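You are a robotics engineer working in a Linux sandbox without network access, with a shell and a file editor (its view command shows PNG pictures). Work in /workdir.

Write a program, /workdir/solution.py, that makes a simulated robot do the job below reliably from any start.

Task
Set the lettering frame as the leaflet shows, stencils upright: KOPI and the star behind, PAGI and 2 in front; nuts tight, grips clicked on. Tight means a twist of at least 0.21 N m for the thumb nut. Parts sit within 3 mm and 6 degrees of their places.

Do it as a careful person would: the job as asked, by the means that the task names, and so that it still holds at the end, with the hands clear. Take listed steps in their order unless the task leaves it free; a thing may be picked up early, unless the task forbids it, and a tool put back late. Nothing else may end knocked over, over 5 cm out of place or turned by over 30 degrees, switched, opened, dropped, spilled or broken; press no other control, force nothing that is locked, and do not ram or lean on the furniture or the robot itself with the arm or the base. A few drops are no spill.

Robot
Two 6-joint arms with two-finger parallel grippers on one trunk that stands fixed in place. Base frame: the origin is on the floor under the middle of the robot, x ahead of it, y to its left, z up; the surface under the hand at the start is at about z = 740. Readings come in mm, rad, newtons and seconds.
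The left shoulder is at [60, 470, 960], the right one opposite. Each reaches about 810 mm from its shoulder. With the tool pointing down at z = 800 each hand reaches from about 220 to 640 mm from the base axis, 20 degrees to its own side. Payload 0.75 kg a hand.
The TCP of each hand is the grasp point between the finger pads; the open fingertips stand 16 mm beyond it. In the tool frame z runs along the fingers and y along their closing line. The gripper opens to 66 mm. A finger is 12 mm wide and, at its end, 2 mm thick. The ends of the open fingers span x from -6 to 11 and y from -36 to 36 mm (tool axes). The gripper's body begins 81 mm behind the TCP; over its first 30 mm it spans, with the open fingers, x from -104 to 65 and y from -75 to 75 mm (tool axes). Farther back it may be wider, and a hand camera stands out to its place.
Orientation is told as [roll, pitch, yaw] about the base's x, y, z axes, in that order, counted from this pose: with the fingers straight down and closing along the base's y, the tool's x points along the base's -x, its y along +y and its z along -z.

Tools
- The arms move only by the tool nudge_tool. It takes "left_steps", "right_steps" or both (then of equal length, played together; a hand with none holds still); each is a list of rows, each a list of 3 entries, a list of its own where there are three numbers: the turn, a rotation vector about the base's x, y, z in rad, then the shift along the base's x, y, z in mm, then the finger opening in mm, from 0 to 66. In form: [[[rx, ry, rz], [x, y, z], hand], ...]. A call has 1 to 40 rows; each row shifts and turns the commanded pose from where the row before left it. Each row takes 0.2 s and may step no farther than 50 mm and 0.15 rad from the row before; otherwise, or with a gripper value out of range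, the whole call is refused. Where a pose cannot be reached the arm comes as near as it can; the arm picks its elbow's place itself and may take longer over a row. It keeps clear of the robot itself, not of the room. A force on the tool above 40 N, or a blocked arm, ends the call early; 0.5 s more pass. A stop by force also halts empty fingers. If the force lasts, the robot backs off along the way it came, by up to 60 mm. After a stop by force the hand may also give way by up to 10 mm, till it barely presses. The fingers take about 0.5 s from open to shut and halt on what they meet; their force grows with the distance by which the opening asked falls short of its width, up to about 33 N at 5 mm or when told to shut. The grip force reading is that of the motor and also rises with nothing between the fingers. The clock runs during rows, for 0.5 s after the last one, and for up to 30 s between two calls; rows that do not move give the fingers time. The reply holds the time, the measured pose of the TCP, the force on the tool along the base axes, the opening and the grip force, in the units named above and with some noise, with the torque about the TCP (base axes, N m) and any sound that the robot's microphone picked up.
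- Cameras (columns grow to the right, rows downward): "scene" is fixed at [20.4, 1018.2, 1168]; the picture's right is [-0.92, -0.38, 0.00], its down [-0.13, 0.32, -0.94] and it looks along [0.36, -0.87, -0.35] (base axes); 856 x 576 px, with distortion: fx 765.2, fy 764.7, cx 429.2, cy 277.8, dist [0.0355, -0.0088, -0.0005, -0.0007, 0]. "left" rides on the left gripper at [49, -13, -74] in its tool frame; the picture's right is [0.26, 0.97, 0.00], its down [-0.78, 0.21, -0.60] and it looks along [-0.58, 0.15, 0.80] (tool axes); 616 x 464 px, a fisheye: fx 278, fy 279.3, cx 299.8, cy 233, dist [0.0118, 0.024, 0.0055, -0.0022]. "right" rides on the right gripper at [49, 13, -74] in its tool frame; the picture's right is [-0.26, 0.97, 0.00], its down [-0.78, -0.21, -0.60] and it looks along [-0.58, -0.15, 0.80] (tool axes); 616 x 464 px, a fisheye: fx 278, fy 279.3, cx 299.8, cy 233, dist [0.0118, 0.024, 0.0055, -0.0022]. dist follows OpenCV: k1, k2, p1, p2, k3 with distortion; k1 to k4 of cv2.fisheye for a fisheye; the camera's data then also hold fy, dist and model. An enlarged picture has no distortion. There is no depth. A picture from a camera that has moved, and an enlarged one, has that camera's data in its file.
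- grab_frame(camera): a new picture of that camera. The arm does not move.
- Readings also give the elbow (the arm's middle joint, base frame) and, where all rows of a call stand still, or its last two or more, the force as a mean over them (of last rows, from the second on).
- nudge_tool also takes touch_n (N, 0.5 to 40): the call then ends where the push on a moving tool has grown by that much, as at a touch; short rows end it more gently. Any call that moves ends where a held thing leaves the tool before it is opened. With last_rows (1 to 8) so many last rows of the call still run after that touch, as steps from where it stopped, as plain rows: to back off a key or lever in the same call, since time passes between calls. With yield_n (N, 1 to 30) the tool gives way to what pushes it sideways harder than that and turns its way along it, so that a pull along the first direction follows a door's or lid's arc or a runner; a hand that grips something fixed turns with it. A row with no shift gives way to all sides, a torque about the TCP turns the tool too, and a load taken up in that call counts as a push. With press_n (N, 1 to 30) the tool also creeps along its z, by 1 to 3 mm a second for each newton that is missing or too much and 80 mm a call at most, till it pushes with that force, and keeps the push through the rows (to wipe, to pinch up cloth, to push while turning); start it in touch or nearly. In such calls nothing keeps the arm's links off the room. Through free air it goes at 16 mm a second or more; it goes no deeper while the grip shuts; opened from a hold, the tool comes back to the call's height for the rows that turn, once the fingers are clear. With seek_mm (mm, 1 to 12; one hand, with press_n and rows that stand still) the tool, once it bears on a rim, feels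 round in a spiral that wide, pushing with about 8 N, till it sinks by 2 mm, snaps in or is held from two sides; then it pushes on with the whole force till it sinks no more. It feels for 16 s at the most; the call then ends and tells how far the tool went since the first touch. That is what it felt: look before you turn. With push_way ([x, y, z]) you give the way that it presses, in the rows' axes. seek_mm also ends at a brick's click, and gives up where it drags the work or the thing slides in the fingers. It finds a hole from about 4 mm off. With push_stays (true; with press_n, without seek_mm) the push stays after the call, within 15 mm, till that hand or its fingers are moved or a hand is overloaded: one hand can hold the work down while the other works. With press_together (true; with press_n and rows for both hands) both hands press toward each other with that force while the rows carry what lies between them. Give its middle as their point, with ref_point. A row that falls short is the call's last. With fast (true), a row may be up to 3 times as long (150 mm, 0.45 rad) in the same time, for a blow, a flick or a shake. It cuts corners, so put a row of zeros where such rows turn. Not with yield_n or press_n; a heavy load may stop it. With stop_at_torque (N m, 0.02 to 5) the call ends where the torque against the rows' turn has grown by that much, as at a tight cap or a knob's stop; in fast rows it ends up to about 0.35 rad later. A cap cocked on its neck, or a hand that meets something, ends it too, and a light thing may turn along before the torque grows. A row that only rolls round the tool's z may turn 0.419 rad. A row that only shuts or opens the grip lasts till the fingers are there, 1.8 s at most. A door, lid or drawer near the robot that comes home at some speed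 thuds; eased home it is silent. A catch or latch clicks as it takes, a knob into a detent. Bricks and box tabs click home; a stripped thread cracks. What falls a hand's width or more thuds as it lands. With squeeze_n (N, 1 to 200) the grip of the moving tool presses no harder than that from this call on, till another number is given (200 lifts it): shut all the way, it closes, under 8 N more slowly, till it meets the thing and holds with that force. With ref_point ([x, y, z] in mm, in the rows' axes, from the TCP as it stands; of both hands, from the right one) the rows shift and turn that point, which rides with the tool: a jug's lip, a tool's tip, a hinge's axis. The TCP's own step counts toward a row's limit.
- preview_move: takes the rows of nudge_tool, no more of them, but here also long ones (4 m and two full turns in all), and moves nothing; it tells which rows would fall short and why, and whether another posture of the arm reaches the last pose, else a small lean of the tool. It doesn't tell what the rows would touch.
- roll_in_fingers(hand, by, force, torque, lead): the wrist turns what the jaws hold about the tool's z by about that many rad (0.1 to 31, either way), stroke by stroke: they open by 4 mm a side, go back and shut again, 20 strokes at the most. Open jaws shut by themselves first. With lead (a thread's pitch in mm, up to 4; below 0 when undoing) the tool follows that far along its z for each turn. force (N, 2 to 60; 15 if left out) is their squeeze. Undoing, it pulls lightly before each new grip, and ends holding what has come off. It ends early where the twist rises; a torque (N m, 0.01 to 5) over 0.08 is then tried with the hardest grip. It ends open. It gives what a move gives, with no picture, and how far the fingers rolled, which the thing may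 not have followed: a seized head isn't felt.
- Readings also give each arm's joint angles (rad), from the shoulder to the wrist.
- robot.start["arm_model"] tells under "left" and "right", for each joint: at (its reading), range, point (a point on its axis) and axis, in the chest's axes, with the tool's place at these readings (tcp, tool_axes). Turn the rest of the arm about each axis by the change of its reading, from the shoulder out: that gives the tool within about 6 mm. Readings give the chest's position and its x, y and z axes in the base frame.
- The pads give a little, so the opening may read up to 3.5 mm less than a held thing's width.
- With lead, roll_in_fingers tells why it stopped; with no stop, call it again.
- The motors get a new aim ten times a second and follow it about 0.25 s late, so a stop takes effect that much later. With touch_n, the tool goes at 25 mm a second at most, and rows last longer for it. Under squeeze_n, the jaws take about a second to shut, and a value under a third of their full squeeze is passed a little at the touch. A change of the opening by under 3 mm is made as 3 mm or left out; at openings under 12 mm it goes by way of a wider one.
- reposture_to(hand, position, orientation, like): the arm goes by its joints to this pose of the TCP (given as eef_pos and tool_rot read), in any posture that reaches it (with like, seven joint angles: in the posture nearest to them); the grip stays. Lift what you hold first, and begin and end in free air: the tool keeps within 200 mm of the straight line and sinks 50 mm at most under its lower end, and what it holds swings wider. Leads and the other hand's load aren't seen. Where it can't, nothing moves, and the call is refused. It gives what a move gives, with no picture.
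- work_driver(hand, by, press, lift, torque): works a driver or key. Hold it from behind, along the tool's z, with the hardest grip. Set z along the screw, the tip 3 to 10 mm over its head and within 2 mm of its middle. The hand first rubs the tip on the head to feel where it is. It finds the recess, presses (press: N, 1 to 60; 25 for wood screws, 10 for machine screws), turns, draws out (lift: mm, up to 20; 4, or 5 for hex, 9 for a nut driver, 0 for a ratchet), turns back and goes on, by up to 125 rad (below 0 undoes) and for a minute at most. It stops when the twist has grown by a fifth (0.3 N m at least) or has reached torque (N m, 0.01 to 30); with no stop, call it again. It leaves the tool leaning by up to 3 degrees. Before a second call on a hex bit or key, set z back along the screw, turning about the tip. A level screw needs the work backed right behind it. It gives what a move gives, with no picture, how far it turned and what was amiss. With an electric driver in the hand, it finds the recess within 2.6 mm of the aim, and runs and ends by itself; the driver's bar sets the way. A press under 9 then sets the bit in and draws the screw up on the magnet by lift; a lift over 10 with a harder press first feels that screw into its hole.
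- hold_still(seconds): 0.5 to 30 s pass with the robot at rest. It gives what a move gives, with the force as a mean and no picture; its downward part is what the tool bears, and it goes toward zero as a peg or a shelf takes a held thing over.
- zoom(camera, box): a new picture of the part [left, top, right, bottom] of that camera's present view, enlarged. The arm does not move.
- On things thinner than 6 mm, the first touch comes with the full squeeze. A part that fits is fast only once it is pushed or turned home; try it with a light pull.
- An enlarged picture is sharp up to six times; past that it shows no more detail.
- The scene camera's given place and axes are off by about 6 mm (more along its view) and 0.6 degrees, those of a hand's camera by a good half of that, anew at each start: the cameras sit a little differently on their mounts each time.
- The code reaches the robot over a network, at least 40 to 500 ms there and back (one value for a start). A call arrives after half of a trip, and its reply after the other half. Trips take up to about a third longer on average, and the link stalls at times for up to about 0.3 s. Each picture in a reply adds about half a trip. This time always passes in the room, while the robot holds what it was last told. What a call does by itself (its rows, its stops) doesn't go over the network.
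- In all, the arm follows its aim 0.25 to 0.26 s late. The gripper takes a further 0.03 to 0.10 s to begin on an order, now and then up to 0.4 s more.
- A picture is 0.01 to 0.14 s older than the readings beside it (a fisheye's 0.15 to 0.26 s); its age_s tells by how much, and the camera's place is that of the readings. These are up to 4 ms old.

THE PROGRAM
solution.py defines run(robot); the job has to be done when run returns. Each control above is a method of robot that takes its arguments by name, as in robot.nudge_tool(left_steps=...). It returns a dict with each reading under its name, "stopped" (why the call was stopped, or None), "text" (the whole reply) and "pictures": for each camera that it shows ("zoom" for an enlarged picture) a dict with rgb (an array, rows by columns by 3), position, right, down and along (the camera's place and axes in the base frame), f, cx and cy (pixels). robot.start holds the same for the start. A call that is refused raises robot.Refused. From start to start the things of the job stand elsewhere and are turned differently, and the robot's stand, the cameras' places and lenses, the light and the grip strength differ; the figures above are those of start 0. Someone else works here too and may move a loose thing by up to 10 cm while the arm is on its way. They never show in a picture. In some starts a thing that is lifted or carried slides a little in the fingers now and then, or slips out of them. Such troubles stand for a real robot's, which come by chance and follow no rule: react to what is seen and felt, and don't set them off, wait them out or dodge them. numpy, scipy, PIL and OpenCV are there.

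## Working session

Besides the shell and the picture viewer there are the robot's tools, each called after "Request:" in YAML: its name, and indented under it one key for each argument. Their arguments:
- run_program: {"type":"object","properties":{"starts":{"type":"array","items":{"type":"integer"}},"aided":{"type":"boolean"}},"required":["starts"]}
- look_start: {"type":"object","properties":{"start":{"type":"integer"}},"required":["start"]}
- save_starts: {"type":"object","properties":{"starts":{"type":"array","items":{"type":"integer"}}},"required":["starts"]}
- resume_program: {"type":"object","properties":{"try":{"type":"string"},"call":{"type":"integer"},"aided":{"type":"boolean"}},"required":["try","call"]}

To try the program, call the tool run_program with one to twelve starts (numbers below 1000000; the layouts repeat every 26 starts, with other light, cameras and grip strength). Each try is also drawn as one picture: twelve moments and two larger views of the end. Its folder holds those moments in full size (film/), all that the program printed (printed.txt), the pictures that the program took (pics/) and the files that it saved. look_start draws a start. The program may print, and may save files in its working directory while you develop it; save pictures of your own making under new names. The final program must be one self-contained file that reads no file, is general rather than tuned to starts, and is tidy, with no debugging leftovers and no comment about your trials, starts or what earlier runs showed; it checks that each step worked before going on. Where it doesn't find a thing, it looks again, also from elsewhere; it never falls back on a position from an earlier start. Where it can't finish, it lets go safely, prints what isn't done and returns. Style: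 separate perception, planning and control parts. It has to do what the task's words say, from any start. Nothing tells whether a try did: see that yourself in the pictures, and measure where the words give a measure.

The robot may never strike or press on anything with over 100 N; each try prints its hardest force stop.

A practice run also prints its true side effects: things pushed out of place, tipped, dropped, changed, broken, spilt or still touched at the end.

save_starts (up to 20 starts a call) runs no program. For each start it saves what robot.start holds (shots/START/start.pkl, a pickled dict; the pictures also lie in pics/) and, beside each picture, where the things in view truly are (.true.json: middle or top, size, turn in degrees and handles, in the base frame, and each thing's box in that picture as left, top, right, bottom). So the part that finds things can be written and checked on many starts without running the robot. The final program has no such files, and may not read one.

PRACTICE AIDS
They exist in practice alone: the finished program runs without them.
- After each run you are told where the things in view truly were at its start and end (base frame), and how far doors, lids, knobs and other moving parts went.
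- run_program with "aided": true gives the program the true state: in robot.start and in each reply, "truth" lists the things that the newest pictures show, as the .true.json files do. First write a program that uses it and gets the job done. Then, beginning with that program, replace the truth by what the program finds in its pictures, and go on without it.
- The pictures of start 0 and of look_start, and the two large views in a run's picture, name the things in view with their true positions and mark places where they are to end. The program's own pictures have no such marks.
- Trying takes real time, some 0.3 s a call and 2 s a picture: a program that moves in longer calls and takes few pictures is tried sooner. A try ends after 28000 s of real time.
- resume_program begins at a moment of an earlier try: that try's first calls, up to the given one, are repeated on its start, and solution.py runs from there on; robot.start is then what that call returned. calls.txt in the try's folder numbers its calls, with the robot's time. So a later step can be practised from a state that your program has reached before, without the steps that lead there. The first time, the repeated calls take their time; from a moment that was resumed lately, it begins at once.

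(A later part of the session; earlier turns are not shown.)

```bash
cd /workdir && cat src/j_job.py
```

```text
# =====================================================================================
# The job
# =====================================================================================

TRIES = 7
MISHAPS = (Trouble, ArithmeticError, LookupError, ValueError, cv2.error)


class Job(Fitter):
    """The leaflet's steps. Each looks whether it has worked, and can be begun again after a trouble."""

    def __init__(self, robot):
        super().__init__(robot)
        self.studs = [Stud(x * STUD_X, y * STUD_Y) for x, y in ((1, -1), (-1, 1), (1, 1), (-1, -1))]

    def steps(self):
        return [("finding the frame and the parts", self.get_ready),
                ("bringing the frame within reach", self.pull_frame),
                ("the back row", functools.partial(self.set_row, ROW_X)),
                ("the front row", functools.partial(self.set_row, -ROW_X)),
                ("the clamp plate", self.clamp_stencils),
                ("the nuts", self.set_nuts),
                ("tightening the nuts", self.tighten_nuts),
                ("the grips", self.set_grips),
                ("putting the frame back", self.return_frame)]

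    def attempt(self, step, *arguments):
        """Tries a step till it has worked, and looks again after each trouble."""
        self.shunned = []
        for number in range(TRIES):
            try:
                if number:
                    self.recover()
                    self.inspect(pose((-40, 0, FRAME_TOP)), 210)
                if number == 3:
                    self.survey()
                return step(*arguments)
            except MISHAPS as mishap:
                say('TROUBLE',step.__name__,mishap if isinstance(mishap,Trouble) else 'BUG '+traceback.format_exc()[-900:],'t',self.link.readings['time']) #DEV
                if number >= (3 if isinstance(mishap, OutOfReach) else TRIES - 1):
                    raise
                print(f"Looking again: {mishap}.")

    def work_through(self, step):
        """Does one of the steps; where no hand reaches, the frame is brought nearer."""
        for _ in range(2):
            with contextlib.suppress(OutOfReach):
                return step()
            self.recover()
            self.pull_frame(25)
        return step()

    def is_filled(self, place):
        return any(np.array_equal(place, taken) for taken in self.scene.fitted.values())

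    def leave(self):
        """Lets go of everything, sees that the frame is back, and takes the hands away."""
        for step in (self.recover, self.return_frame):
            with contextlib.suppress(*MISHAPS):
                step()
        for arm in self.arms.values():
            if arm.load:
                self.release(arm)
            for _ in range(2):
                with contextlib.suppress(Trouble):
                    self.park(arm)

    def get_ready(self):
        self.find_frame()
        for shift in SURVEY_SHIFTS:
            if any(map(self.missing, STOCK)):
                self.attempt(self.survey, shift)
        self.scene.kept_free += [Body(SLATS, part.T) for part in self.scene.parts if part.shape is PLATE]

    # ----- Making room, and moving the frame

    def clear_away(self, zone, but=None):
        """Moves one nut or grip out of a zone; False if none is left in it."""
        heights = height_map([zone])
        names = {part.name for part in self.scene.loose} | set(self.missing(NUT) + self.missing(KNOB))
        parts = [part for name in ("nut", "grip") if name in names for part in self.find(name)
                 if part is not but and heights[map_cells(apply(part.T, PART_SKINS[part.shape]))].max() > TABLE_Z]
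        for part in sorted(parts, key=lambda part: -part.at[1]):
            with self.scene.without(part):
                room = Room(self.scene, zone, swept_zone(self.origin, self.pull), Body(STENCILS_PLACE, self.scene.bench.T))
            goals = Planner(part, room, self.reaches).stores(self.scene.bench.T)
            with contextlib.suppress(OutOfReach):
                self.lay(self.bring([part], goals))
                return True
        if parts:
            raise OutOfReach("a part that is in the way can't be moved")
        return False

    def fetch(self, name, goals, turns=(0,)):
        """Brings a part of this name toward a goal; nuts and grips that hem it in are moved away first."""
        for number in itertools.count():
            try:
                return self.bring(self.find(name), goals, turns)
            except OutOfReach:
                part = self.find(name)[0]
                if number > 2 or not self.clear_away(Body(FINGERS_PLACE, pose(part.at)), part):
                    raise

    def slide_frame(self, goal, slack=12):
        """Takes the frame by its front rail and slides it to within so much of this pose."""
        for _ in range(3):
            frame = self.scene.frame.T
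            if norm(gap(frame, goal)[:3]) < slack and norm(gap(frame, goal)[3:]) < slack / 2 * DEG:
                return
            tools = rail_tools(frame, PLATE_Z + 2.5 if self.scene.clamped else LEDGE + 3.5)
            arm, _ = self.reach_for(tools, 41, goal @ inverse(frame))
            arm.fingers(0)
            if not 21 < arm.opening < 34:
                raise Trouble("the fingers did not close on the rail")
            grip = inverse(self.scene.frame.T) @ arm.tool
            arm.drag(goal @ grip)
            self.put_frame(arm.tool @ inverse(grip))
            arm.fingers(39)
            self.move(arm, [moved(arm.tool, 35 * Z)], speed=20)
            self.inspect(pose((-40, 0, FRAME_TOP)), 190)
            say('  frame',gap(self.scene.frame.T,goal)*[1,1,1,57,57,57]) #DEV
        raise Trouble("the frame does not follow the hand")

    def pull_frame(self, more=0):
        """Brings the frame within easy reach, and at least so much nearer than it has been."""
        self.pull = max(needed_pull(self.origin, self.reaches), min(self.pull + more, LONGEST_PULL))
        for _ in range(10):
            if not self.attempt(self.clear_away, swept_zone(self.origin, self.pull)):
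                break
        self.attempt(self.slide_frame, self.workplace)

    def return_frame(self):
        """Slides the frame back to where it stood, or nearly, if it is far from there."""
        away = gap(self.scene.frame.T, self.origin)[:3]
        if self.sight.calibrated and norm(away) > 35:
            self.attempt(self.slide_frame, moved(self.origin, 12 * unit(away)), 24)

    # ----- Stencils and plate

    def seen_miss(self, part, place):
        """Looks at a part that has been put at a place on the frame; returns how far from there it is."""
        self.calibration.loosen_frame()
        places = [place] + [inverse(self.scene.frame.T) @ part.T] * (norm(self.miss(part, place)[:3]) > 2)
        for closer_look in (False, True):
            views = self.inspect(place, 130 + part.shape.radius / 2) if closer_look else [self.picture(self.busy)]
            if views and views[0].placed and self.refit(part, views, False, list(map(self.on_frame, places))):
                self.check_sign(part, views[0])
                miss = self.miss(part, place)
                say('  seated',part.name,round(part.merit,2),miss[:3],miss[3:]/DEG,'slide',self.calibration.state[SLIDE]*[1,1,57.3],'view',len(VLOG)-1) #DEV
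                return miss
        self.lose(part)
        raise Trouble("the part is not where it was put")

    def is_in(self, stencil, pocket, slack=1.0):
        miss = self.miss(stencil, pocket) / slack
        return norm(miss[:2]) < 2.5 and miss[2] < 1.6 and norm(miss[3:]) < 2.5 * DEG

    def set_stencil(self, sign, pocket):
        """Puts a stencil into a pocket, unless one is there; one that rides on the pocket's rim is picked up again."""
        stencil = next((part for part in self.find(sign) if self.is_in(part, pocket, 4)), None)
        if stencil:
            self.inspect(pocket, 145)
            self.seen_miss(stencil, pocket)
        if not stencil or not self.is_in(stencil, pocket):
            hop = self.fetch(sign, [(moved(self.on_frame(pocket), Z * rise), cost)
                                    for rise, cost in ((2, 0), (5, 0.5), (8, 1.3))])
            stencil, place = hop.part, pose((*pocket[:2, 3], hop.rest[2, 3] - BOARD_Z))
            self.place(self.arms[hop.side], lambda: self.on_frame(place), 1.5)
            stencil.T = self.on_frame(pocket)
            self.seen_miss(stencil, pocket)
        if not self.is_in(stencil, pocket):
            raise Trouble("the stencil has not sunk into its pocket")
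        self.scene.fitted[stencil] = pocket

    def review_stencils(self):
        """Looks over both rows; a stencil that does not seem to be in its pocket any more counts as loose again."""
        views = [view for y in (PITCH, -PITCH) for x in ROWS for view in self.inspect(pose((x, y, FRAME_TOP)), 170)]
        for stencil, pocket in list(self.scene.fitted.items()):
            near = nearest_views(views, stencil.at, self.scene, 2)
            say('  review',stencil.name,[len(Outline(v,stencil,self.scene.bodies)) for v in near]) #DEV
            if self.is_shown(stencil, near) and not (self.refit(stencil, near, False) and self.is_in(stencil, pocket, 2)):
                del self.scene.fitted[stencil]
            say('     ',round(stencil.merit,2),self.miss(stencil,pocket)*[1,1,1,57,57,57],stencil in self.scene.fitted) #DEV

    def set_row(self, x):
        """Fills a row from the pocket that is hardest to reach on; one that can't be filled yet waits for the others."""
        todo = [(sign, pose((x, (2 - k) * PITCH, LEDGE + 8))) for k, sign in enumerate(ROWS[x])]
        todo = [(sign, pocket) for sign, pocket in todo if not self.is_filled(pocket)]
        todo.sort(key=lambda item: -min(norm(self.on_frame(item[1])[:3, 3] - arm.chain.shoulder) for arm in self.arms.values()))
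        failures = 0
        while todo:
            try:
                self.attempt(self.set_stencil, *todo[0])
                todo, failures = todo[1:], 0
            except Trouble:
                todo, failures = todo[1:] + todo[:1], failures + 1
                if failures >= len(todo):
                    raise
                self.recover()

    def lower_plate(self, arm, seat):
        """Brings the plate in the hand over the studs, and down onto the stencils.

        The camera tells least well how the plate sits along its length, so the tries are spread out that way.
        """
        def tool(height, along=0.0):
            return self.on_frame(moved(seat, (0, along, height))) @ arm.grip

        above, taken = STUD_TOP + 5 - PLATE_Z, seat @ arm.grip
        self.travel(arm, tool(above + 14), headroom=10)
        self.check_grip(arm)
        for along in (0, 2, -2, 4, -4, 0, 6, -6):
            self.steady(arm, tool(above + 6, along), 1.5, 2.5, 0.5 * DEG)
            self.check_grip(arm)
            along += np.clip(gap(taken, seat @ arm.grip)[1] / 2, -2, 2)
            self.steady(arm, tool(above + 4, along), 0.8, 2.0, 0.4 * DEG)
            say('  hover',round(along,1),gap(arm.tool,tool(above+4))*[1,1,1,57,57,57]) #DEV
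            self.move(arm, [tool(above - 9, along)], speed=3, free=False)
            say('  down1',gap(arm.tool,tool(0))*[1,1,1,57,57,57],arm.force) #DEV
            if gap(arm.tool, tool(above))[2] < -4:
                arm.follow([tool(-4, along)], speed=4, free=False)
                say('  down2',gap(arm.tool,tool(0))*[1,1,1,57,57,57],arm.force) #DEV
                return
            self.move(arm, [tool(above + 12, along)], speed=8)
            self.calibration.loosen_frame()
        raise Trouble("the plate does not go over the studs")

    def set_plate(self):
        def is_on():
            miss = self.miss(plate, seat)
            return norm(miss[:2]) < 4 and miss[2] < 3 and tilt_of(plate.T) < 2 * DEG and abs(wrap(miss[5], np.pi)) < 2 * DEG

        plate, seat = self.find("plate")[0], pose((0, 0, PLATE_Z))
        if not is_on():
            hop = self.bring([plate], [(self.on_frame(seat), 0)])
            arm = self.arms[hop.side]
            arm.lag.forget(3, 0.005)
            self.lower_plate(arm, seat if hop.rest[0, 0] > 0 else seat @ flat_pose(0, 0, 0, np.pi))
            self.release(arm, 50)
            arm.lag.forget(3, 0.005)
        miss = self.seen_miss(plate, seat)
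        if not is_on():
            raise Trouble("the plate has not sunk onto the stencils")
        self.scene.fitted[plate] = moved(seat, np.r_[miss[:2], 0, 0, 0, miss[5]])

    def clamp_stencils(self):
        """Puts the plate on, once it is certain that all stencils are still in their pockets."""
        for _ in range(3):
            self.attempt(self.review_stencils)
            if len(self.scene.fitted) == sum(map(len, ROWS.values())):
                break
            for x in ROWS:
                self.set_row(x)
        self.attempt(self.set_plate)

    # ----- Nuts and grips

    def set_nut(self, stud):
        """Puts a nut on a stud, unless one is there, and runs it down to the plate."""
        if stud.nut and not self.check_nut(stud) and not stud.engaged:
            self.lose(stud.nut)
            stud.clear()
        if not stud.nut:
            stud.nut = next((nut for nut in self.find("nut") if norm(self.miss(nut, stud.place())[:2]) < 6), None)
            if stud.nut:
                stud.height = np.clip(stud.nut.at[2] - BOARD_Z, NUT_Z, NUT_START)
                self.scene.fitted[stud.nut] = stud.place()
            else:
                hop = self.fetch("nut", [(self.on_frame(stud.place(NUT_START + 5)), 0)], np.linspace(0, -FLAT, 7))
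                stud.yaw = yaw_of(inverse(self.scene.frame.T) @ hop.rest)
                self.start_nut(self.arms[hop.side], stud)
        if not any(self.run_down(stud, NUT_Z + 0.2) for _ in range(3)):
            raise Trouble("the nut does not run down")

    def set_nuts(self):
        for stud in self.studs:
            self.attempt(self.set_nut, stud)

    def tighten_nuts(self):
        """Goes round crosswise till the nuts stay as they are, since each that bites may ease the others."""
        for number in range(6):
            angles = [self.attempt(self.tighten, stud) for stud in self.studs]
            if all(stud.tight for stud in self.studs) and number and max(angles[1:]) < 20 * DEG:
                return
        if not all(stud.tight for stud in self.studs):
            raise Trouble("a nut does not get tight")

    def set_grip(self, seat, snaps):
        """Puts a grip on its pin, unless one is there, and presses till more than so many snaps have been heard."""
        def is_on(part):
            miss = self.miss(part, seat)
            return norm(miss[:2]) < 7 and miss[2] < 9 and tilt_of(part.T) < 12 * DEG

        knob = next(filter(is_on, self.find("grip")), None)
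        if not knob:
            hop = self.fetch("grip", [(self.on_frame(seat), 0)])
            knob = hop.part
            self.put_on_pin(self.arms[hop.side], pose(seat[:3, 3], (inverse(self.scene.frame.T) @ hop.rest)[:3, :3]))
        for force in (28, 33, None):
            if self.link.snaps > snaps:
                break
            miss = self.seen_miss(knob, seat)
            if not is_on(knob) or not force and miss[2] > 1.2:
                raise Trouble("the grip does not click on")
            if force:
                self.push_home(knob, force)
        self.scene.fitted[knob], knob.T = seat, self.on_frame(seat)

    def set_grips(self):
        for seat in (pose((0, y, KNOB_Z)) for y in (PIN_Y, -PIN_Y)):
            if not self.is_filled(seat):
                self.attempt(self.set_grip, seat, self.link.snaps)


def run(robot):
    job = Job(robot)
    steps = job.steps()
    try:
        while steps:
            job.work_through(steps[0][1])
            del steps[0]
        print(f"The lettering frame is set; each nut took at least {min(stud.twist for stud in job.studs):.2f} N m.")
    except MISHAPS as mishap:
        print(f"Stopped: {mishap}. Not done: {', '.join(name for name, _ in steps)}.")
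    finally:
        job.leave()
```

```bash
cd /workdir && cat src/i_work.py src/i_work2.py
```

```text
# =====================================================================================
# Control: looking
# =====================================================================================

ROWS = {ROW_X: "KOPI*", -ROW_X: "PAGI2"}
STOCK = {STENCIL: list("".join(ROWS.values()) + "R7"), PLATE: ["plate"], KNOB: ["grip"] * 2, NUT: ["nut"] * 4}
# What each hand looks at in a survey, in the bench's axes: the frame from so far and this way, then the bench.
FRAME_LOOKS = {"left": [((0, 0), 230, (0.5, -0.3, -1)), ((-30, 60), 170, (0.8, -0.8, -1))],
               "right": [((-40, -60), 250, (0.4, 0.5, -1)), ((-50, -120), 170, (0.8, 0.8, -1))]}
BENCH_LOOKS = {"left": [(-170, -20), (-170, 130), (-170, 290), (-10, 320)],
               "right": [(-170, -110), (-150, -270), (-150, -390), (-30, -330), (80, -270), (80, -390)]}
SURVEY_SHIFTS = ((0, 0), (45, 45), (30, -45))


class Observer:
    """The robot's two hands at the bench, moving about to keep the scene up to date."""

    def __init__(self, robot):
        self.link, start = Link(robot), robot.start
        chains = {side: Kinematics(start["arm_model"][side], np.array(start["chest position"])) for side in HANDS}
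        mounts = {side: inverse(self.link.pose(side)) @ View(start["pictures"][side]).told for side in HANDS}
        self.calibration, self.scene = Calibration(chains, mounts), Scene()
        self.sight = Sight(self.calibration, self.scene)
        self.arms = {side: Arm(self.link, self.calibration, side) for side in HANDS}
        self.last_seen = {}      # by name: where a part that is missing from the scene should be looked for
        self.origin = np.eye(4)  # where the frame stood at first, or where someone else has put it
        self.busy = self.arms["left"]

    def reach(self, arm):
        return Reach(self.calibration, arm.side)

    @property
    def reaches(self):
        return [self.reach(arm) for arm in self.arms.values()]

    def on_frame(self, place):
        return self.scene.frame.T @ place

    def lying_on_frame(self, parts):
        return [part for part in parts if (np.abs(self.miss(part, np.eye(4))[:2]) < (92, 155)).all()]

    def put_frame(self, T):
        """The frame has been slid to about this pose, with all that lies on it."""
        self.calibration.put_frame(T, 3, 1.5 * DEG)
        for part in self.lying_on_frame(self.scene.loose):
            part.T = self.calibration.frame @ inverse(self.scene.frame.T) @ part.T
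        self.scene.put_frame(self.calibration.frame)

    def miss(self, part, place):
        """How far a part is from a place on the frame, in the frame's axes."""
        return gap(inverse(self.scene.frame.T) @ part.T, place)

    def ground(self):
        """A function that gives the height of what loose parts may lie on."""
        with self.scene.without(*self.scene.loose):
            heights = height_map(self.scene.bodies)
        heights = cv2.morphologyEx(heights, cv2.MORPH_OPEN, np.ones((3, 3)))
        top = BOARD_Z + (FRAME_TOP if not self.scene.fitted else PLATE_Z + 5)
        return lambda points: np.minimum(heights[map_cells(points)], top)

    def travel(self, arm, tool, opening=None, headroom=14):
        """Takes a hand, and what it holds, to a pose over everything on the way; the other hand makes room."""
        for other in self.arms.values():
            if other is not arm:
                self.park(other)
        self.busy = arm
        self.glide(arm, tool, opening, headroom)

    def glide(self, arm, tool, opening, headroom):
        points = np.vstack(hand_skin(max(arm.asked, arm.opening, opening or 0)))
        if arm.load:
            points = np.r_[points, apply(inverse(arm.grip), PART_SKINS[arm.load.shape])]
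        if arm.follow(route(self.reach(arm), Room(self.scene), arm.tool, tool, points, headroom), opening):
            raise Trouble("the hand was stopped on its way")

    def park(self, arm):
        home = self.calibration.stance @ pose((300, arm.chain.shoulder[1] * 0.9, 960), tool_axes(0))
        if norm(arm.tool[:3, 3] - home[:3, 3]) > 40:
            self.glide(arm, home, OPEN, 40)

    def picture(self, arm):
        """A new view from a hand's camera, placed against the bench."""
        view = self.sight.view(self.link.picture(arm.side), arm.side, arm.opening, arm.load, arm.grip)
        if not arm.load and arm.opening > 45:
            self.sight.fit_mount(view)
        if arm.side in self.sight.calibrated:
            self.sight.localise(view)
        else:
            self.sight.find_frame(view)
        logview(self,view) #DEV
        return view

    def close_up(self, arm, view, points):
        """An enlarged view of these points, from where a view was just taken."""
        return self.sight.enlarged(self.link.zoom(arm.side, view.project(points)), view)

    def look(self, arm, point, distance, direction=-Z, yaw=None, headroom=14):
        """A list with a view of a point; empty if this hand can't get one."""
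        mount = self.calibration.mount(arm.side)
        tool = lookout(self.reach(arm), Room(self.scene), mount, point, distance, direction, yaw)
        if tool is None:
            return []
        self.travel(arm, tool, OPEN, headroom)
        return [self.picture(arm)]

    def look_at(self, point, distance, slant=0.0, headroom=14):
        """The same from whichever hand is handy; the slant tips the view away from that hand's shoulder."""
        for arm in sorted(self.arms.values(), key=lambda arm: norm(arm.chain.shoulder - point) - 120 * (arm is self.busy)):
            views = self.look(arm, point, distance, slant * unit((point - arm.chain.shoulder) * (1, 1, 0)) - Z, None, headroom)
            if views:
                return views
        return []

    def inspect(self, place, distance=120):
        """Views of a place on the frame, which may have slid since it was last seen."""
        for shift, angle, farther in ((2, 0.7, 0), (8, 3, 60), (25, 8, 130)):
            self.calibration.loosen_frame(shift, angle * DEG)
            views = self.look_at(self.on_frame(place)[:3, 3], distance + farther, 0.9, 14 + shift)
            if views and views[0].placed:
                return views
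        before = self.scene.frame.T
        for offset in (0 * Y, 80 * Y, -80 * Y):
            if any(map(self.sight.follow_frame, self.look_at(before[:3, 3] + offset, 330, 0.5, 60))):
                if not self.scene.clamped and norm(gap(self.scene.frame.T, before)[:3]) > 30:
                    self.origin = self.scene.frame.T @ inverse(before) @ self.origin
                return self.look_at(self.on_frame(place)[:3, 3], distance, 0.9, 30)
        raise Trouble("the frame is not where it was")

    def find_frame(self):
        """Finds the frame in the first picture of the left hand, or else from elsewhere."""
        start = self.link.robot.start
        views = [self.sight.view(start["pictures"][side], side, start[side + "_opening"]) for side in HANDS]
        for view in views:
            self.sight.fit_mount(view)
        self.sight.find_frame(views[0])
        for x, y in ((500, 160), (460, 20), (540, 300), (580, 100)):
            if not self.sight.calibrated:
                self.look(self.arms["left"], np.array([x, y, BOARD_Z]), 300, (0.5, 0, -1), None, 100)
        if not self.sight.calibrated:
            raise Trouble("the frame was not found")
        self.origin = self.scene.bench.T
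        self.scene.kept_free = [Body(STAND, self.calibration.stance), Body(SURROUNDS, self.scene.bench.T)]

    def survey(self, shift=(0, 0)):
        """Looks over the whole bench."""
        views = []
        for side, arm in self.arms.items():
            for place, distance, direction in FRAME_LOOKS[side]:
                views += self.look(arm, apply(self.scene.frame.T, (*np.add(place, shift), 8)), distance, direction, None, 50)
            for place in BENCH_LOOKS[side]:
                views += self.look(arm, apply(self.scene.bench.T, (*np.add(place, shift), 8)), 200, -Z, 0, 50)
        self.scene.kept_free[0].T = self.calibration.stance
        views = [view for view in views if view.side in self.sight.calibrated]
        for view in views:
            self.sight.localise(view, learn=False)
        self.take_stock(views)

    def refit(self, part, views, firm=True, guesses=()):
        """Fits a part to new views, from its pose or from the guesses; True if they show it there.

        If firm, its height and tilt are trusted.
        """
        probes = [Body(part.shape, T) for T in guesses or [part.T]]
        tilt = 0.7 * DEG if firm and abs(part.T[2, 2]) > 0.995 else 5 * DEG
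        information = spread((4, 4, 0.8 if firm else 2.5), (tilt, tilt, 5 * DEG))
        with self.scene.without(part):
            merits = [refit(probe, views, self.scene, information, starts=4) for probe in probes]
        part.merit=max(merits) #DEV
        if max(merits) > 0.5:
            part.T = probes[np.argmax(merits)].T
        return max(merits) > 0.5

    def is_shown(self, part, views):
        """Whether the views would show enough of a part to tell if it is there."""
        return sum(len(Outline(view, part, self.scene.bodies)) for view in views) > 25

    def lose(self, part):
        self.last_seen[part.name] = part.at
        self.scene.fitted.pop(part, None)
        if part in self.scene.parts:
            self.scene.parts.remove(part)

    def missing(self, shape):
        names = list(STOCK[shape])
        for part in self.scene.parts + [arm.load for arm in self.arms.values() if arm.load]:
            if part.name in names:
                names.remove(part.name)
        return names

    def take_stock(self, views):
        """Drops the loose parts that the views show to be gone, and adds those that the scene lacks."""
        scene = self.scene
        for part in scene.loose:
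            near = [view for view in nearest_views(views, part.at, scene, 3) if norm(view.at - part.at) < 280]
            if self.is_shown(part, near) and not self.refit(part, near):
                say('  gone',part.name,part.at,round(part.merit,2)) #DEV
                self.lose(part)
        ground = self.ground()
        for shape in STOCK:
            names = self.missing(shape)
            if not names:
                continue
            found = (find_plate(views, scene, ground) if shape is PLATE
                     else find_parts(shape, len(names), views, scene, ground))
            if shape is STENCIL and found:
                name_stencils(names, views, scene)
            for part in found:
                part.name = part.name or names[0]
            say('  found',[(p.name,p.at.round().astype(int).tolist(),int(tilt_of(p.T)/DEG)) for p in found],'of',names) #DEV

    def find(self, name):
        """The loose parts of this name; where one has been lost, the hands look for it first."""
        def known():
            return [part for part in self.scene.loose if part.name == name]

        def lost():
            return any(name in self.missing(shape) for shape in STOCK)

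        if lost() and name in self.last_seen:
            views, centre = [], self.last_seen.pop(name) * (1, 1, 0) + Z * (BOARD_Z + 8)
            for offset in (0 * X, -70 * X + 50 * Y, -70 * X - 50 * Y, 60 * X - 60 * Y, 60 * X + 60 * Y):
                views += self.look_at(centre + offset, 190, 0, 30)
                if len(views) > 1:
                    self.take_stock(views)
                if not lost():
                    break
            if lost():
                self.survey()
        for shift in SURVEY_SHIFTS:
            if not known():
                self.survey(shift)
        if not known():
            raise Trouble(f"no part '{name}' was found")
        return known()


# =====================================================================================
# Control: picking and placing
# =====================================================================================

class Handler(Observer):
    """Moves parts from place to place."""

    def __init__(self, robot):
        super().__init__(robot)
        self.shunned = []        # the hops whose picks have failed in the present step

    def move(self, arm, tools, **options):
        if arm.follow(tools, **options):
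            raise Trouble("the hand was stopped")

    def steady(self, arm, tool, *tolerances):
        if arm.settle(tool, *tolerances):
            raise Trouble("the hand was stopped")

    def lift(self, arm, tool, height):
        """Raises a hand so far over a pose; what it holds is let go if it does not come along."""
        stopped = arm.follow([moved(tool, height * Z)], speed=20)
        if arm.load and (stopped or gap(arm.tool, tool)[2] < height / 4):
            arm.follow([arm.tool], free=False)
            self.release(arm)
            raise Trouble("the part does not come up")

    def plan(self, parts, goals, turns=(0,)):
        """The first hop of the cheapest way for one of the parts to a goal. One that lies on the frame comes first."""
        parts = self.lying_on_frame(parts) or parts
        for spots in (24, 90) if goals else ():
            hops = []
            for part in sorted(parts, key=lambda part: norm(part.at - goals[0][0][:3, 3])):
                with self.scene.without(part):
                    hop = Planner(part, Room(self.scene), self.reaches).plan(goals, turns, self.shunned, spots)
                if hop:
                    hops.append(hop)
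                    if hop.cost < HOP_COST + 1.5:
                        break
            if hops:
                return min(hops, key=lambda hop: hop.cost)
        raise OutOfReach("no grip reaches")

    def confirm(self, part, view):
        """Fits a part that is about to be picked up to a close view."""
        before=part.T.copy() #DEV
        seen = self.refit(part, [view])
        say('  seen',round(part.merit,2),gap(part.T,before)[:3],'view',len(VLOG)-1) #DEV
        if not seen:
            self.lose(part)
            raise Trouble("the part is not where it was")
        self.check_sign(part, view)

    def check_sign(self, part, view):
        reading = part.shape is STENCIL and other_reading(part, view)
        if reading:
            for other in self.scene.loose:
                if other.name == reading[0] != part.name:
                    self.lose(other)
            part.name, part.T = reading[0], part.T @ flat_pose(0, 0, 0, reading[1])
            raise Trouble("the stencil was misread")

    def pick(self, hop):
        arm, part, skew = self.arms[hop.side], hop.part, flat_pose(0, 0, 0, hop.skew)
        opening = min(hop.width + SKEW_ROOM * abs(hop.skew) + FINGER_ROOM + 5, OPEN)
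        part.T = hop.pick @ inverse(skew @ hop.grip)
        way_up = unit(Z - hop.pick[2, 1] * hop.pick[:3, 1])
        say('pick',part.name,part.at,hop.side,hop.width,angs(hop.pick),'skew',round(hop.skew/DEG),'cost',round(hop.cost,1),'last',hop.last,'t',self.link.readings['time']) #DEV
        self.travel(arm, moved(hop.pick, 36 * way_up), opening)
        self.confirm(part, self.picture(arm))
        tool = part.T @ skew @ hop.grip
        self.steady(arm, moved(tool, 16 * way_up), 2.0, 5.0, 2 * DEG)
        self.steady(arm, tool, 1.3, 1.7, 1.5 * DEG)
        miss=gap(arm.tool,tool) #DEV
        arm.fingers(0)
        say('  miss',miss[:3],'opening',arm.opening,'grip force',self.link.readings[arm.side+'_finger_force']) #DEV
        if not max(hop.width - 4.5, SHUT) < arm.opening < hop.width + 3:
            arm.fingers(opening)
            arm.follow([moved(tool, 36 * way_up)])
            self.lose(part)
            raise Trouble("the fingers did not close on the part")
        arm.load, arm.width, arm.source = part, hop.width, arm.tool
        arm.grip = centred(inverse(part.T @ skew) @ arm.tool, hop.grip)
        self.scene.parts.remove(part)
        self.lift(arm, tool, 25)
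        say('  lifted',gap(arm.tool,tool)[:3]) #DEV

    def check_grip(self, arm):
        """Looks at how the part sits in the fingers, and at the frame."""
        view = self.picture(arm)
        if view.contrary:
            raise Trouble("the frame is not where it was")
        before=arm.grip #DEV
        arm.grip, merit = self.sight.fit_grip(view, arm.load, arm.grip)
        d=gap(inverse(arm.grip),inverse(before));say('  grip',round(merit,2),d[:3],d[3:]/DEG,'view',len(VLOG)-1,view.placed,round(view.share,2),view.count,view.step[:3]) #DEV

    def release(self, arm, rise=35):
        part = arm.load
        part.T, arm.load = arm.tool @ inverse(arm.grip), None
        self.scene.parts.append(part)
        arm.fingers(min(arm.width + FINGER_ROOM - 1, OPEN))
        arm.follow([moved(arm.tool, rise * Z)], speed=20)

    def place(self, arm, target, slack):
        """Sets the part down at the pose that the function target gives.

        The hand steers back where it is held up, or ends farther aside than the slack.
        """
        part = arm.load
        self.travel(arm, moved(target() @ arm.grip, 22 * Z))
        self.check_grip(arm)
        tool, aside = target() @ arm.grip, np.zeros(3)
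        self.steady(arm, moved(tool, 9 * Z), 0.8, 3.0, 1.0 * DEG)
        hover=gap(arm.tool,moved(tool, 9 * Z)) #DEV
        for _ in range(5):
            self.move(arm, [moved(tool, aside)], speed=4, free=False)
            miss = gap(arm.tool, tool)[:3]
            say('  place',target()[:3,3],angs(arm.tool),'hover miss',hover[:3],'end miss',miss,arm.force) #DEV
            if norm(miss[:2]) < (slack if miss[2] < 1.2 else 0.5):
                break
            aside[:2] -= 0.75 * miss[:2]
        self.release(arm)
        part.T = target()

    def lay(self, hop):
        """Ends a hop on the board, and looks how the part lies there; one that leans a little rights itself."""
        arm, part = self.arms[hop.side], hop.part
        self.place(arm, lambda: hop.rest, 6)
        if tilt_of(part.T) < 25 * DEG:
            part.T = pose((*part.at[:2], hop.ground - part.shape.corners[:, 2].min()), levelled(part.T)[:3, :3])
        views = [self.picture(arm)]
        if not any(self.refit(part, views, firm) for firm in (True, False)):
            self.lose(part)
            raise Trouble("the part did not stay where it was put")
        say('  lies',round(hop.part.merit,2),gap(hop.part.T,hop.rest)[:3]) #DEV

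    def bring(self, parts, goals, turns=(0,)):
        """Moves one of the parts on till a hand holds it in a grip that reaches a goal; returns that last hop."""
        for _ in range(5):
            hop = self.plan(parts, goals, turns)
            self.shunned.append(hop)
            self.pick(hop)
            self.shunned.pop()
            if hop.last:
                return hop
            self.lay(hop)
            parts = [hop.part]
        raise Trouble("the part got no nearer to its place")

    def reach_for(self, tools, opening, onward=np.eye(4)):
        """Takes a hand to the easiest of these poses at the frame; returns the arm and its pose."""
        choice = easiest(self.reaches, Room(self.scene), tools, opening, onward)
        if choice is None:
            raise OutOfReach("no hand reaches there")
        arm, place = self.arms[choice[0]], inverse(self.scene.frame.T) @ choice[1]
        self.travel(arm, moved(choice[1], 30 * Z), max(opening, NUT_OPENING))
        if self.picture(arm).contrary:
            raise Trouble("the frame is not where it was")
        arm.fingers(opening)
        self.steady(arm, moved(self.on_frame(place), 15 * Z), 1.5, 4.0, 2 * DEG)
        self.steady(arm, self.on_frame(place), 1.3, 1.7, 1.5 * DEG)
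        return arm, self.on_frame(place)

    def put_back(self, arm):
        """Lays the part in the hand where it was taken; a nut or grip, which could roll off an edge, goes on the open board."""
        tool, shape = arm.source, arm.load.shape
        if shape in (NUT, KNOB):
            room, rest = Room(self.scene), tool @ inverse(arm.grip)
            foot = np.r_[rest[:2, 3], apply(rest, shape.corners)[:, 2].min()]
            tools = [moved(tool, spot[:3] - foot) for spot in room.free_spots(shape.radius + 12, 40)]
            choice = tools and easiest([self.reach(arm)], room, np.array(tools), arm.width + FINGER_ROOM)
            tool = choice[1] if choice else tool
        self.travel(arm, moved(tool, 20 * Z))
        arm.follow([moved(tool, Z)], speed=6, free=False)
        self.release(arm)

    def recover(self):
        """Brings the hands back to a known state after a trouble: empty and off the bench."""
        for arm in self.arms.values():
            if arm.load and arm.opening < max(arm.width - 8, SHUT):
                arm.load.T = arm.tool @ inverse(arm.grip)
                self.lose(arm.load)
                arm.load = None
            elif not arm.load and arm.asked == 0 and arm.opening > SHUT:
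                arm.fingers(min(arm.opening + FINGER_ROOM + 2, OPEN))
            if arm.tool[2, 3] < BOARD_Z + 70:
                self.lift(arm, arm.tool, 20)
            if arm.load:
                self.put_back(arm)
```

```bash
cd /workdir && cat src/d_sight.py src/d_calibration.py
```

```text
# =====================================================================================
# Perception: the hands' cameras
# =====================================================================================

class Scene:
    """What is known of the things on the bench."""

    def __init__(self):
        self.frame, self.bench = Body(FRAME, np.eye(4), "frame"), Body(BENCH, np.eye(4), "bench")
        self.parts, self.kept_free = [], []
        self.fitted = {}      # the parts that are on the frame, with their poses in its axes

    def put_frame(self, T):
        self.frame.T = T
        for part, place in self.fitted.items():
            part.T = T @ place

    @property
    def loose(self):
        return [part for part in self.parts if part not in self.fitted]

    @property
    def clamped(self):
        return any(part.shape is PLATE for part in self.fitted)

    @property
    def fixtures(self):
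        return [self.frame, self.bench]

    @property
    def bodies(self):
        return self.fixtures + self.parts

    @contextlib.contextmanager
    def without(self, *parts):
        before, self.parts = self.parts, [part for part in self.parts if part not in parts]
        try:
            yield
        finally:
            self.parts = before + [part for part in self.parts if part not in before]


class Sight:
    """Turns the hands' pictures into views whose poses are known against the bench."""

    def __init__(self, calibration, scene):
        self.calibration, self.scene, self.calibrated = calibration, scene, set()

    def view(self, picture, hand, opening, load=None, grip=None):
        view = View(picture)
        view.side, view.opening, view.load, view.grip, view.placed = hand, opening, load, grip, False
        view.reading = view.told @ inverse(self.calibration.told_mounts[hand])
        self.predict(view)
        return view

    def predict(self, view):
        """Puts the view and the frame where the calibration expects them; returns the covariance of that."""
        (view.T, frame), slopes, noise = self.calibration.expect_view(view.side, view.reading)
        self.scene.put_frame(frame)
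        view.mount = self.calibration.mount(view.side)
        tool = inverse(view.mount)
        view.carried = hand_bodies(tool, view.opening)
        if view.load:
            view.carried.append(Body(view.load.shape, tool @ inverse(view.grip)))
        return self.calibration.doubt(slopes, noise)

    @staticmethod
    def enlarged(picture, view):
        """The view of an enlarged picture that was taken from the same place as this view."""
        close = View(picture)
        step = inverse(view.told) @ close.told
        close.T, close.mount = view.T @ step, view.mount @ step
        close.carried = [Body(body.shape, inverse(step) @ body.T) for body in view.carried]
        return close

    def find_frame(self, view):
        """Localises a view of a hand that is not yet calibrated; True if the frame was found."""
        for x, y, yaw in flat_guesses([view], FRAME, BOARD_Z + FRAME_TOP, (250, 800), (-400, 600),
                                      np.arange(-30, 31, 5) * DEG, 3):
            seen = flat_pose(x, y, BOARD_Z, yaw)
            if not self.calibrated:
                self.calibration.bench = self.scene.bench.T = seen
            if self.localise(view, self.calibration.frame @ inverse(seen)):
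                self.calibrated.add(view.side)
                return True
        return False

    def follow_frame(self, view):
        """Looks for a frame that has slid far from where it was; True if the view shows it."""
        before = self.calibration.frame
        shape, level = (PLATE, PLATE_Z + 5) if self.scene.clamped else (FRAME, FRAME_TOP)
        xs, ys = before[:2, 3, None] + (-330, 330)
        for x, y, yaw in flat_guesses([view], shape, BOARD_Z + level, xs, ys, np.arange(-45, 46, 5) * DEG, 3):
            self.calibration.put_frame(flat_pose(x, y, BOARD_Z, yaw), 5, 2 * DEG)
            if self.localise(view):
                return True
        self.calibration.put_frame(before, 5, 2 * DEG)
        self.predict(view)
        return False

    def localise(self, view, hint=np.eye(4), learn=True):
        """Fits a view to the frame and the bench and lets the calibration learn from it; True if it fits."""
        scene = self.scene
        doubt = self.predict(view)
        expected = [view.T, scene.frame.T]
        vague = np.sqrt((np.diag(doubt)[3:6] + (np.diag(doubt)[:3] + np.diag(doubt)[6:9]) / 250 ** 2).max())
        best, landmarks = None, scene.fixtures + [part for part in scene.fitted if part.shape is PLATE]
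        for wide in (False, True) if vague < 0.5 * DEG else (True,):
            view.T = hint @ expected[0]
            scene.put_frame(expected[1])
            information = np.linalg.inv(doubt * (4 if wide and vague < 0.5 * DEG else 1))
            if wide:
                angle = np.clip(2.5 * vague, 2 * DEG, 8 * DEG)
                aim_view(view, landmarks, scene.bodies, angle, np.linspace(-angle, angle, 5) / 2)
            outlines, remaining = fit([(view, body) for body in landmarks], [view, scene.frame], expected, information,
                                      scene.bodies, (8, 5, 5, 4, 2.5) if wide else (4, 2.5), list(scene.fitted))
            share, count = agreement(outlines)
            step = np.r_[gap(view.T, expected[0]), gap(scene.frame.T, expected[1])]
            least_share, least_count = (0.65, 150 if vague > 2 * DEG else 40 if share > 0.82 else 60) if wide else (0.55, 30)
            good = share > least_share and count > least_count and step @ information @ step < 60
            if not best and not wide or good and (not best or count > 1.15 * best[0]): view.share, view.step, view.count, view.chi, view.wide = share, step, count, step @ information @ step, wide #DEV
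            if not hasattr(view,'share'): view.share, view.step, view.count, view.chi, view.wide = share, step, count, step @ information @ step, wide #DEV
            if good and (not best or count > 1.15 * best[0]):
                best = count, [view.T, scene.frame.T], information, remaining
            if share > 0.8 or count < 60 * share:
                break
        view.placed = best is not None
        view.contrary = not view.placed and share < 0.35 and sum(map(len, outlines)) > 100
        if best and learn:
            self.calibration.learn(functools.partial(self.calibration.expect_view, view.side, view.reading), *best[1:])
        self.predict(view)
        if best:
            view.T = best[1][0]
        return view.placed

    def fit_mount(self, view):
        """Learns the camera's place on the hand from the outline of the empty fingers."""
        expect = functools.partial(self.calibration.expect_mount, view.side)
        probe, hand = copy.copy(view), hand_bodies(np.eye(4), view.opening)
        (probe.T,), slopes, noise = expect()
        probe.carried, doubt = [], self.calibration.doubt(slopes, noise)
        reaches = (22, 14, 8, 4, 2.5) if np.trace(doubt[:3, :3]) > 4 else (5, 3, 2.5)
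        information = np.linalg.inv(doubt)
        outlines, remaining = fit([(probe, tip) for tip in hand[:2]], [probe], [probe.T], information, hand, reaches,
                                  behind=METAL)
        view.mshare=[agreement([outline])[0] for outline in outlines] #DEV
        if min(agreement([outline])[0] for outline in outlines) > 0.76:
            self.calibration.learn(expect, [probe.T], information, remaining)

    def fit_grip(self, view, part, grip):
        """The tool's pose in the axes of the part that it holds, as the view shows it, and the fit's merit.

        A part that does not fit as it was taken may have swivelled between the pads.
        """
        probe, tool = copy.copy(view), view.T @ inverse(view.mount)
        probe.carried = view.carried[:-1]
        axes = both(tool[:3, :3])
        information = axes @ spread((2.5, 1, 2.5), np.array([1.5, 5, 1.5]) * DEG) @ axes.T
        reaches = (12, 8, 4, 2.5) if view.fisheye else (24, 12, 6, 3)
        fits = []
        for swivel in np.array([0, 12, -12, 24, -24, 36, -36]) * DEG:
            held = Body(part.shape, tool @ swung(inverse(grip), PAD, Y * swivel))
            merit = refit(held, [probe], self.scene, information, reaches, METAL, 2 if swivel else 4)
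            fits.append((merit - 0.1 * bool(swivel), inverse(held.T) @ tool))
            if not swivel or fits[-1][0]>=max(f[0] for f in fits): view.held=held #DEV
            if fits[0][0] > 0.5 or part.shape is PLATE:
                break
        if len(fits)>1: say('  swivels',np.array([f[0] for f in fits])*100) #DEV
        merit, seen = max(fits, key=lambda result: result[0])
        return (seen if merit > 0.42 else grip), merit

    @staticmethod
    def fit_post(view, rims, foot):
        """How far a stud or pin with these rims truly stands from this foot, or None if the view does not show it."""
        ways = np.array([heading(angle) for angle in np.arange(0, 360, 10) * DEG])
        points = np.vstack([foot + radius * ways + height * Z for radius, height in rims])
        shown = view.visible(points, [])
        if shown.sum() < 8:
            return None
        points, across = points[shown], 0.2 * np.tile(ways, (len(rims), 1))[shown]
        shifts = level_grid((-7, 7), (-7, 7), 0, 0.2).reshape(-1, 1, 3)
        outer, inner = (view.sample(view.blurred(1.0), view.project(points + shifts + side * across)) for side in (1, -1))
        steps = np.linalg.norm(outer - inner, axis=-1)
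        scores = (steps / (steps + 0.1)).mean(1)
        say('  post',round(scores.max(),2),shifts[scores.argmax(),0]) #DEV
        return shifts[scores.argmax(), 0] if scores.max() > 0.45 else None


# =====================================================================================
# Perception: where the hands truly are
# =====================================================================================

HANDS = ("left", "right")
ARM_SPREAD = np.repeat([2 * DEG, 2 * DEG, 0.7 * DEG, 0.7 * DEG, 6, 0.3 * DEG, 5, 0.6 * DEG], 3)
STANCE, SLIDE, STATES = slice(48, 51), slice(51, 54), 54
VIEW_NOISE = np.linalg.inv(spread(0.3, 0.1 * DEG))
FRAME_NOISE = np.linalg.inv(spread(0.03, 0.01 * DEG))


def carried_over(lever):
    """Turns a step of one point of a rigid body into the step of the point at this lever."""
    return np.block([[np.eye(3), -np.cross(np.eye(3), lever)], [np.zeros((3, 3)), np.eye(3)]])


def both(rotation):
    """A rotation that acts on a step's shift and on its turn."""
    return np.kron(np.eye(2), rotation)


class Calibration:
    """Estimates the errors in the motors' readings from what the cameras see.

    The bench stays where it was first seen. Each arm has joint offsets (6), joint sag (6), a step of
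    its foot (6) and a step of its camera on the mount (6). Then come the robot's stance against the
    bench and the frame's slide on the board (x, y and yaw each).
    """

    def __init__(self, chains, mounts):
        self.chains, self.told_mounts, self.bench = chains, mounts, np.eye(4)
        self.slots = {hand: slice(24 * i, 24 * i + 24) for i, hand in enumerate(HANDS)}
        self.state = np.zeros(STATES)
        self.covariance = np.diag(np.r_[ARM_SPREAD, ARM_SPREAD, 40, 40, 10 * DEG, 0.1, 0.1, 0.03 * DEG] ** 2)
        self.prior, self.sightings = (self.state, self.covariance), []

    def level_step(self, slot):
        x, y, yaw = self.state[slot]
        return moved(swung(np.eye(4), self.bench[:3, 3], Z * yaw), (x, y, 0))

    @property
    def stance(self):
        return self.level_step(STANCE)

    @property
    def frame(self):
        return self.level_step(SLIDE) @ self.bench

    def foot(self, hand):
        x = self.state[self.slots[hand]]
        return self.stance @ moved(swung(np.eye(4), self.chains[hand].shoulder, x[15:18]), x[12:15])

    def mount(self, hand):
        return moved(self.told_mounts[hand], self.state[self.slots[hand]][18:])

    def joint_errors(self, hand, jacobian):
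        x = self.state[self.slots[hand]]
        return x[:6] - x[6:12] * jacobian[2] / 500

    def tool(self, hand, reading):
        """The true pose of a tool whose pose reads like this."""
        chain = self.chains[hand]
        q = chain.solve(reading)
        nominal, jacobian = chain.forward(q)
        return self.foot(hand) @ chain.forward(q + self.joint_errors(hand, jacobian))[0] @ inverse(nominal) @ reading

    def reading(self, hand, tool):
        """How the pose reads when the tool truly is here."""
        to_arm = inverse(self.foot(hand))
        reading = to_arm @ tool
        for _ in range(3):
            reading = moved(reading, gap(to_arm @ tool, to_arm @ self.tool(hand, reading)))
        return reading

    def expect_view(self, hand, reading):
        """The poses of a camera and of the frame, how they move with the state, and their noise."""
        chain, tool = self.chains[hand], self.tool(hand, reading)
        camera = tool @ self.mount(hand)
        q, foot, stance = chain.solve(reading), self.foot(hand), self.stance
        jacobian = chain.forward(q)[1]
        joints = (carried_over(camera[:3, 3] - tool[:3, 3]) @ both(foot[:3, :3])
                  @ chain.forward(q + self.joint_errors(hand, jacobian))[1])
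        slopes = np.zeros((12, STATES))
        slopes[:6, self.slots[hand]] = np.c_[
            joints, -joints * jacobian[2] / 500,
            carried_over(camera[:3, 3] - apply(foot, chain.shoulder)) @ both(stance[:3, :3]), both(tool[:3, :3])]
        slopes[:6, STANCE] = carried_over(camera[:3, 3] - apply(stance, self.bench[:3, 3]))[:, [0, 1, 5]]
        slopes[6:, SLIDE] = np.eye(6)[:, [0, 1, 5]]
        return [camera, self.frame], slopes, block_diag(VIEW_NOISE, FRAME_NOISE)

    def expect_mount(self, hand):
        """The same for a camera's pose on its hand."""
        return [self.mount(hand)], np.eye(STATES)[self.slots[hand]][18:], VIEW_NOISE

    def doubt(self, slopes, noise):
        return slopes @ self.covariance @ slopes.T + noise

    def learn(self, expect, poses, information, remaining):
        """Takes in the poses that a picture gave, fitted with this information and left with this covariance."""
        expected, _, noise = expect()
        firmness = np.linalg.inv(remaining) - information
        pull = information @ np.concatenate([gap(a, b) for a, b in zip(poses, expected)])
        softening = np.linalg.inv(np.eye(len(pull)) + firmness @ noise)
        self.sightings.append((expect, poses, softening @ firmness, softening @ pull))
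        for _ in range(2):
            H = np.linalg.inv(self.prior[1])
            g = H @ (self.prior[0] - self.state)
            for expect, poses, firmness, pull in self.sightings:
                expected, slopes, _ = expect()
                H += slopes.T @ firmness @ slopes
                g += slopes.T @ (pull + firmness @ np.concatenate([gap(a, b) for a, b in zip(poses, expected)]))
            self.covariance = np.linalg.inv(H)
            self.state = self.state + self.covariance @ g

    def put_frame(self, T, shift, angle):
        """The frame has been slid to about this pose, and may have taken the board along a little."""
        self.state, self.covariance = self.state.copy(), self.covariance.copy()
        self.covariance[STANCE, STANCE] += np.diag([2, 2, 0.3 * DEG]) ** 2
        self.state[SLIDE] = *(T - self.bench)[:2, 3], wrap(yaw_of(T) - yaw_of(self.bench))
        self.loosen_frame(shift, angle)

    def loosen_frame(self, shift=1.5, angle=0.4 * DEG):
        """The frame was touched and may have slid by about this much."""
        self.covariance = (self.covariance + self.covariance.T) / 2
        self.covariance[SLIDE, SLIDE] += np.diag([shift, shift, angle]) ** 2
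        self.prior, self.sightings = (self.state, self.covariance), []
```

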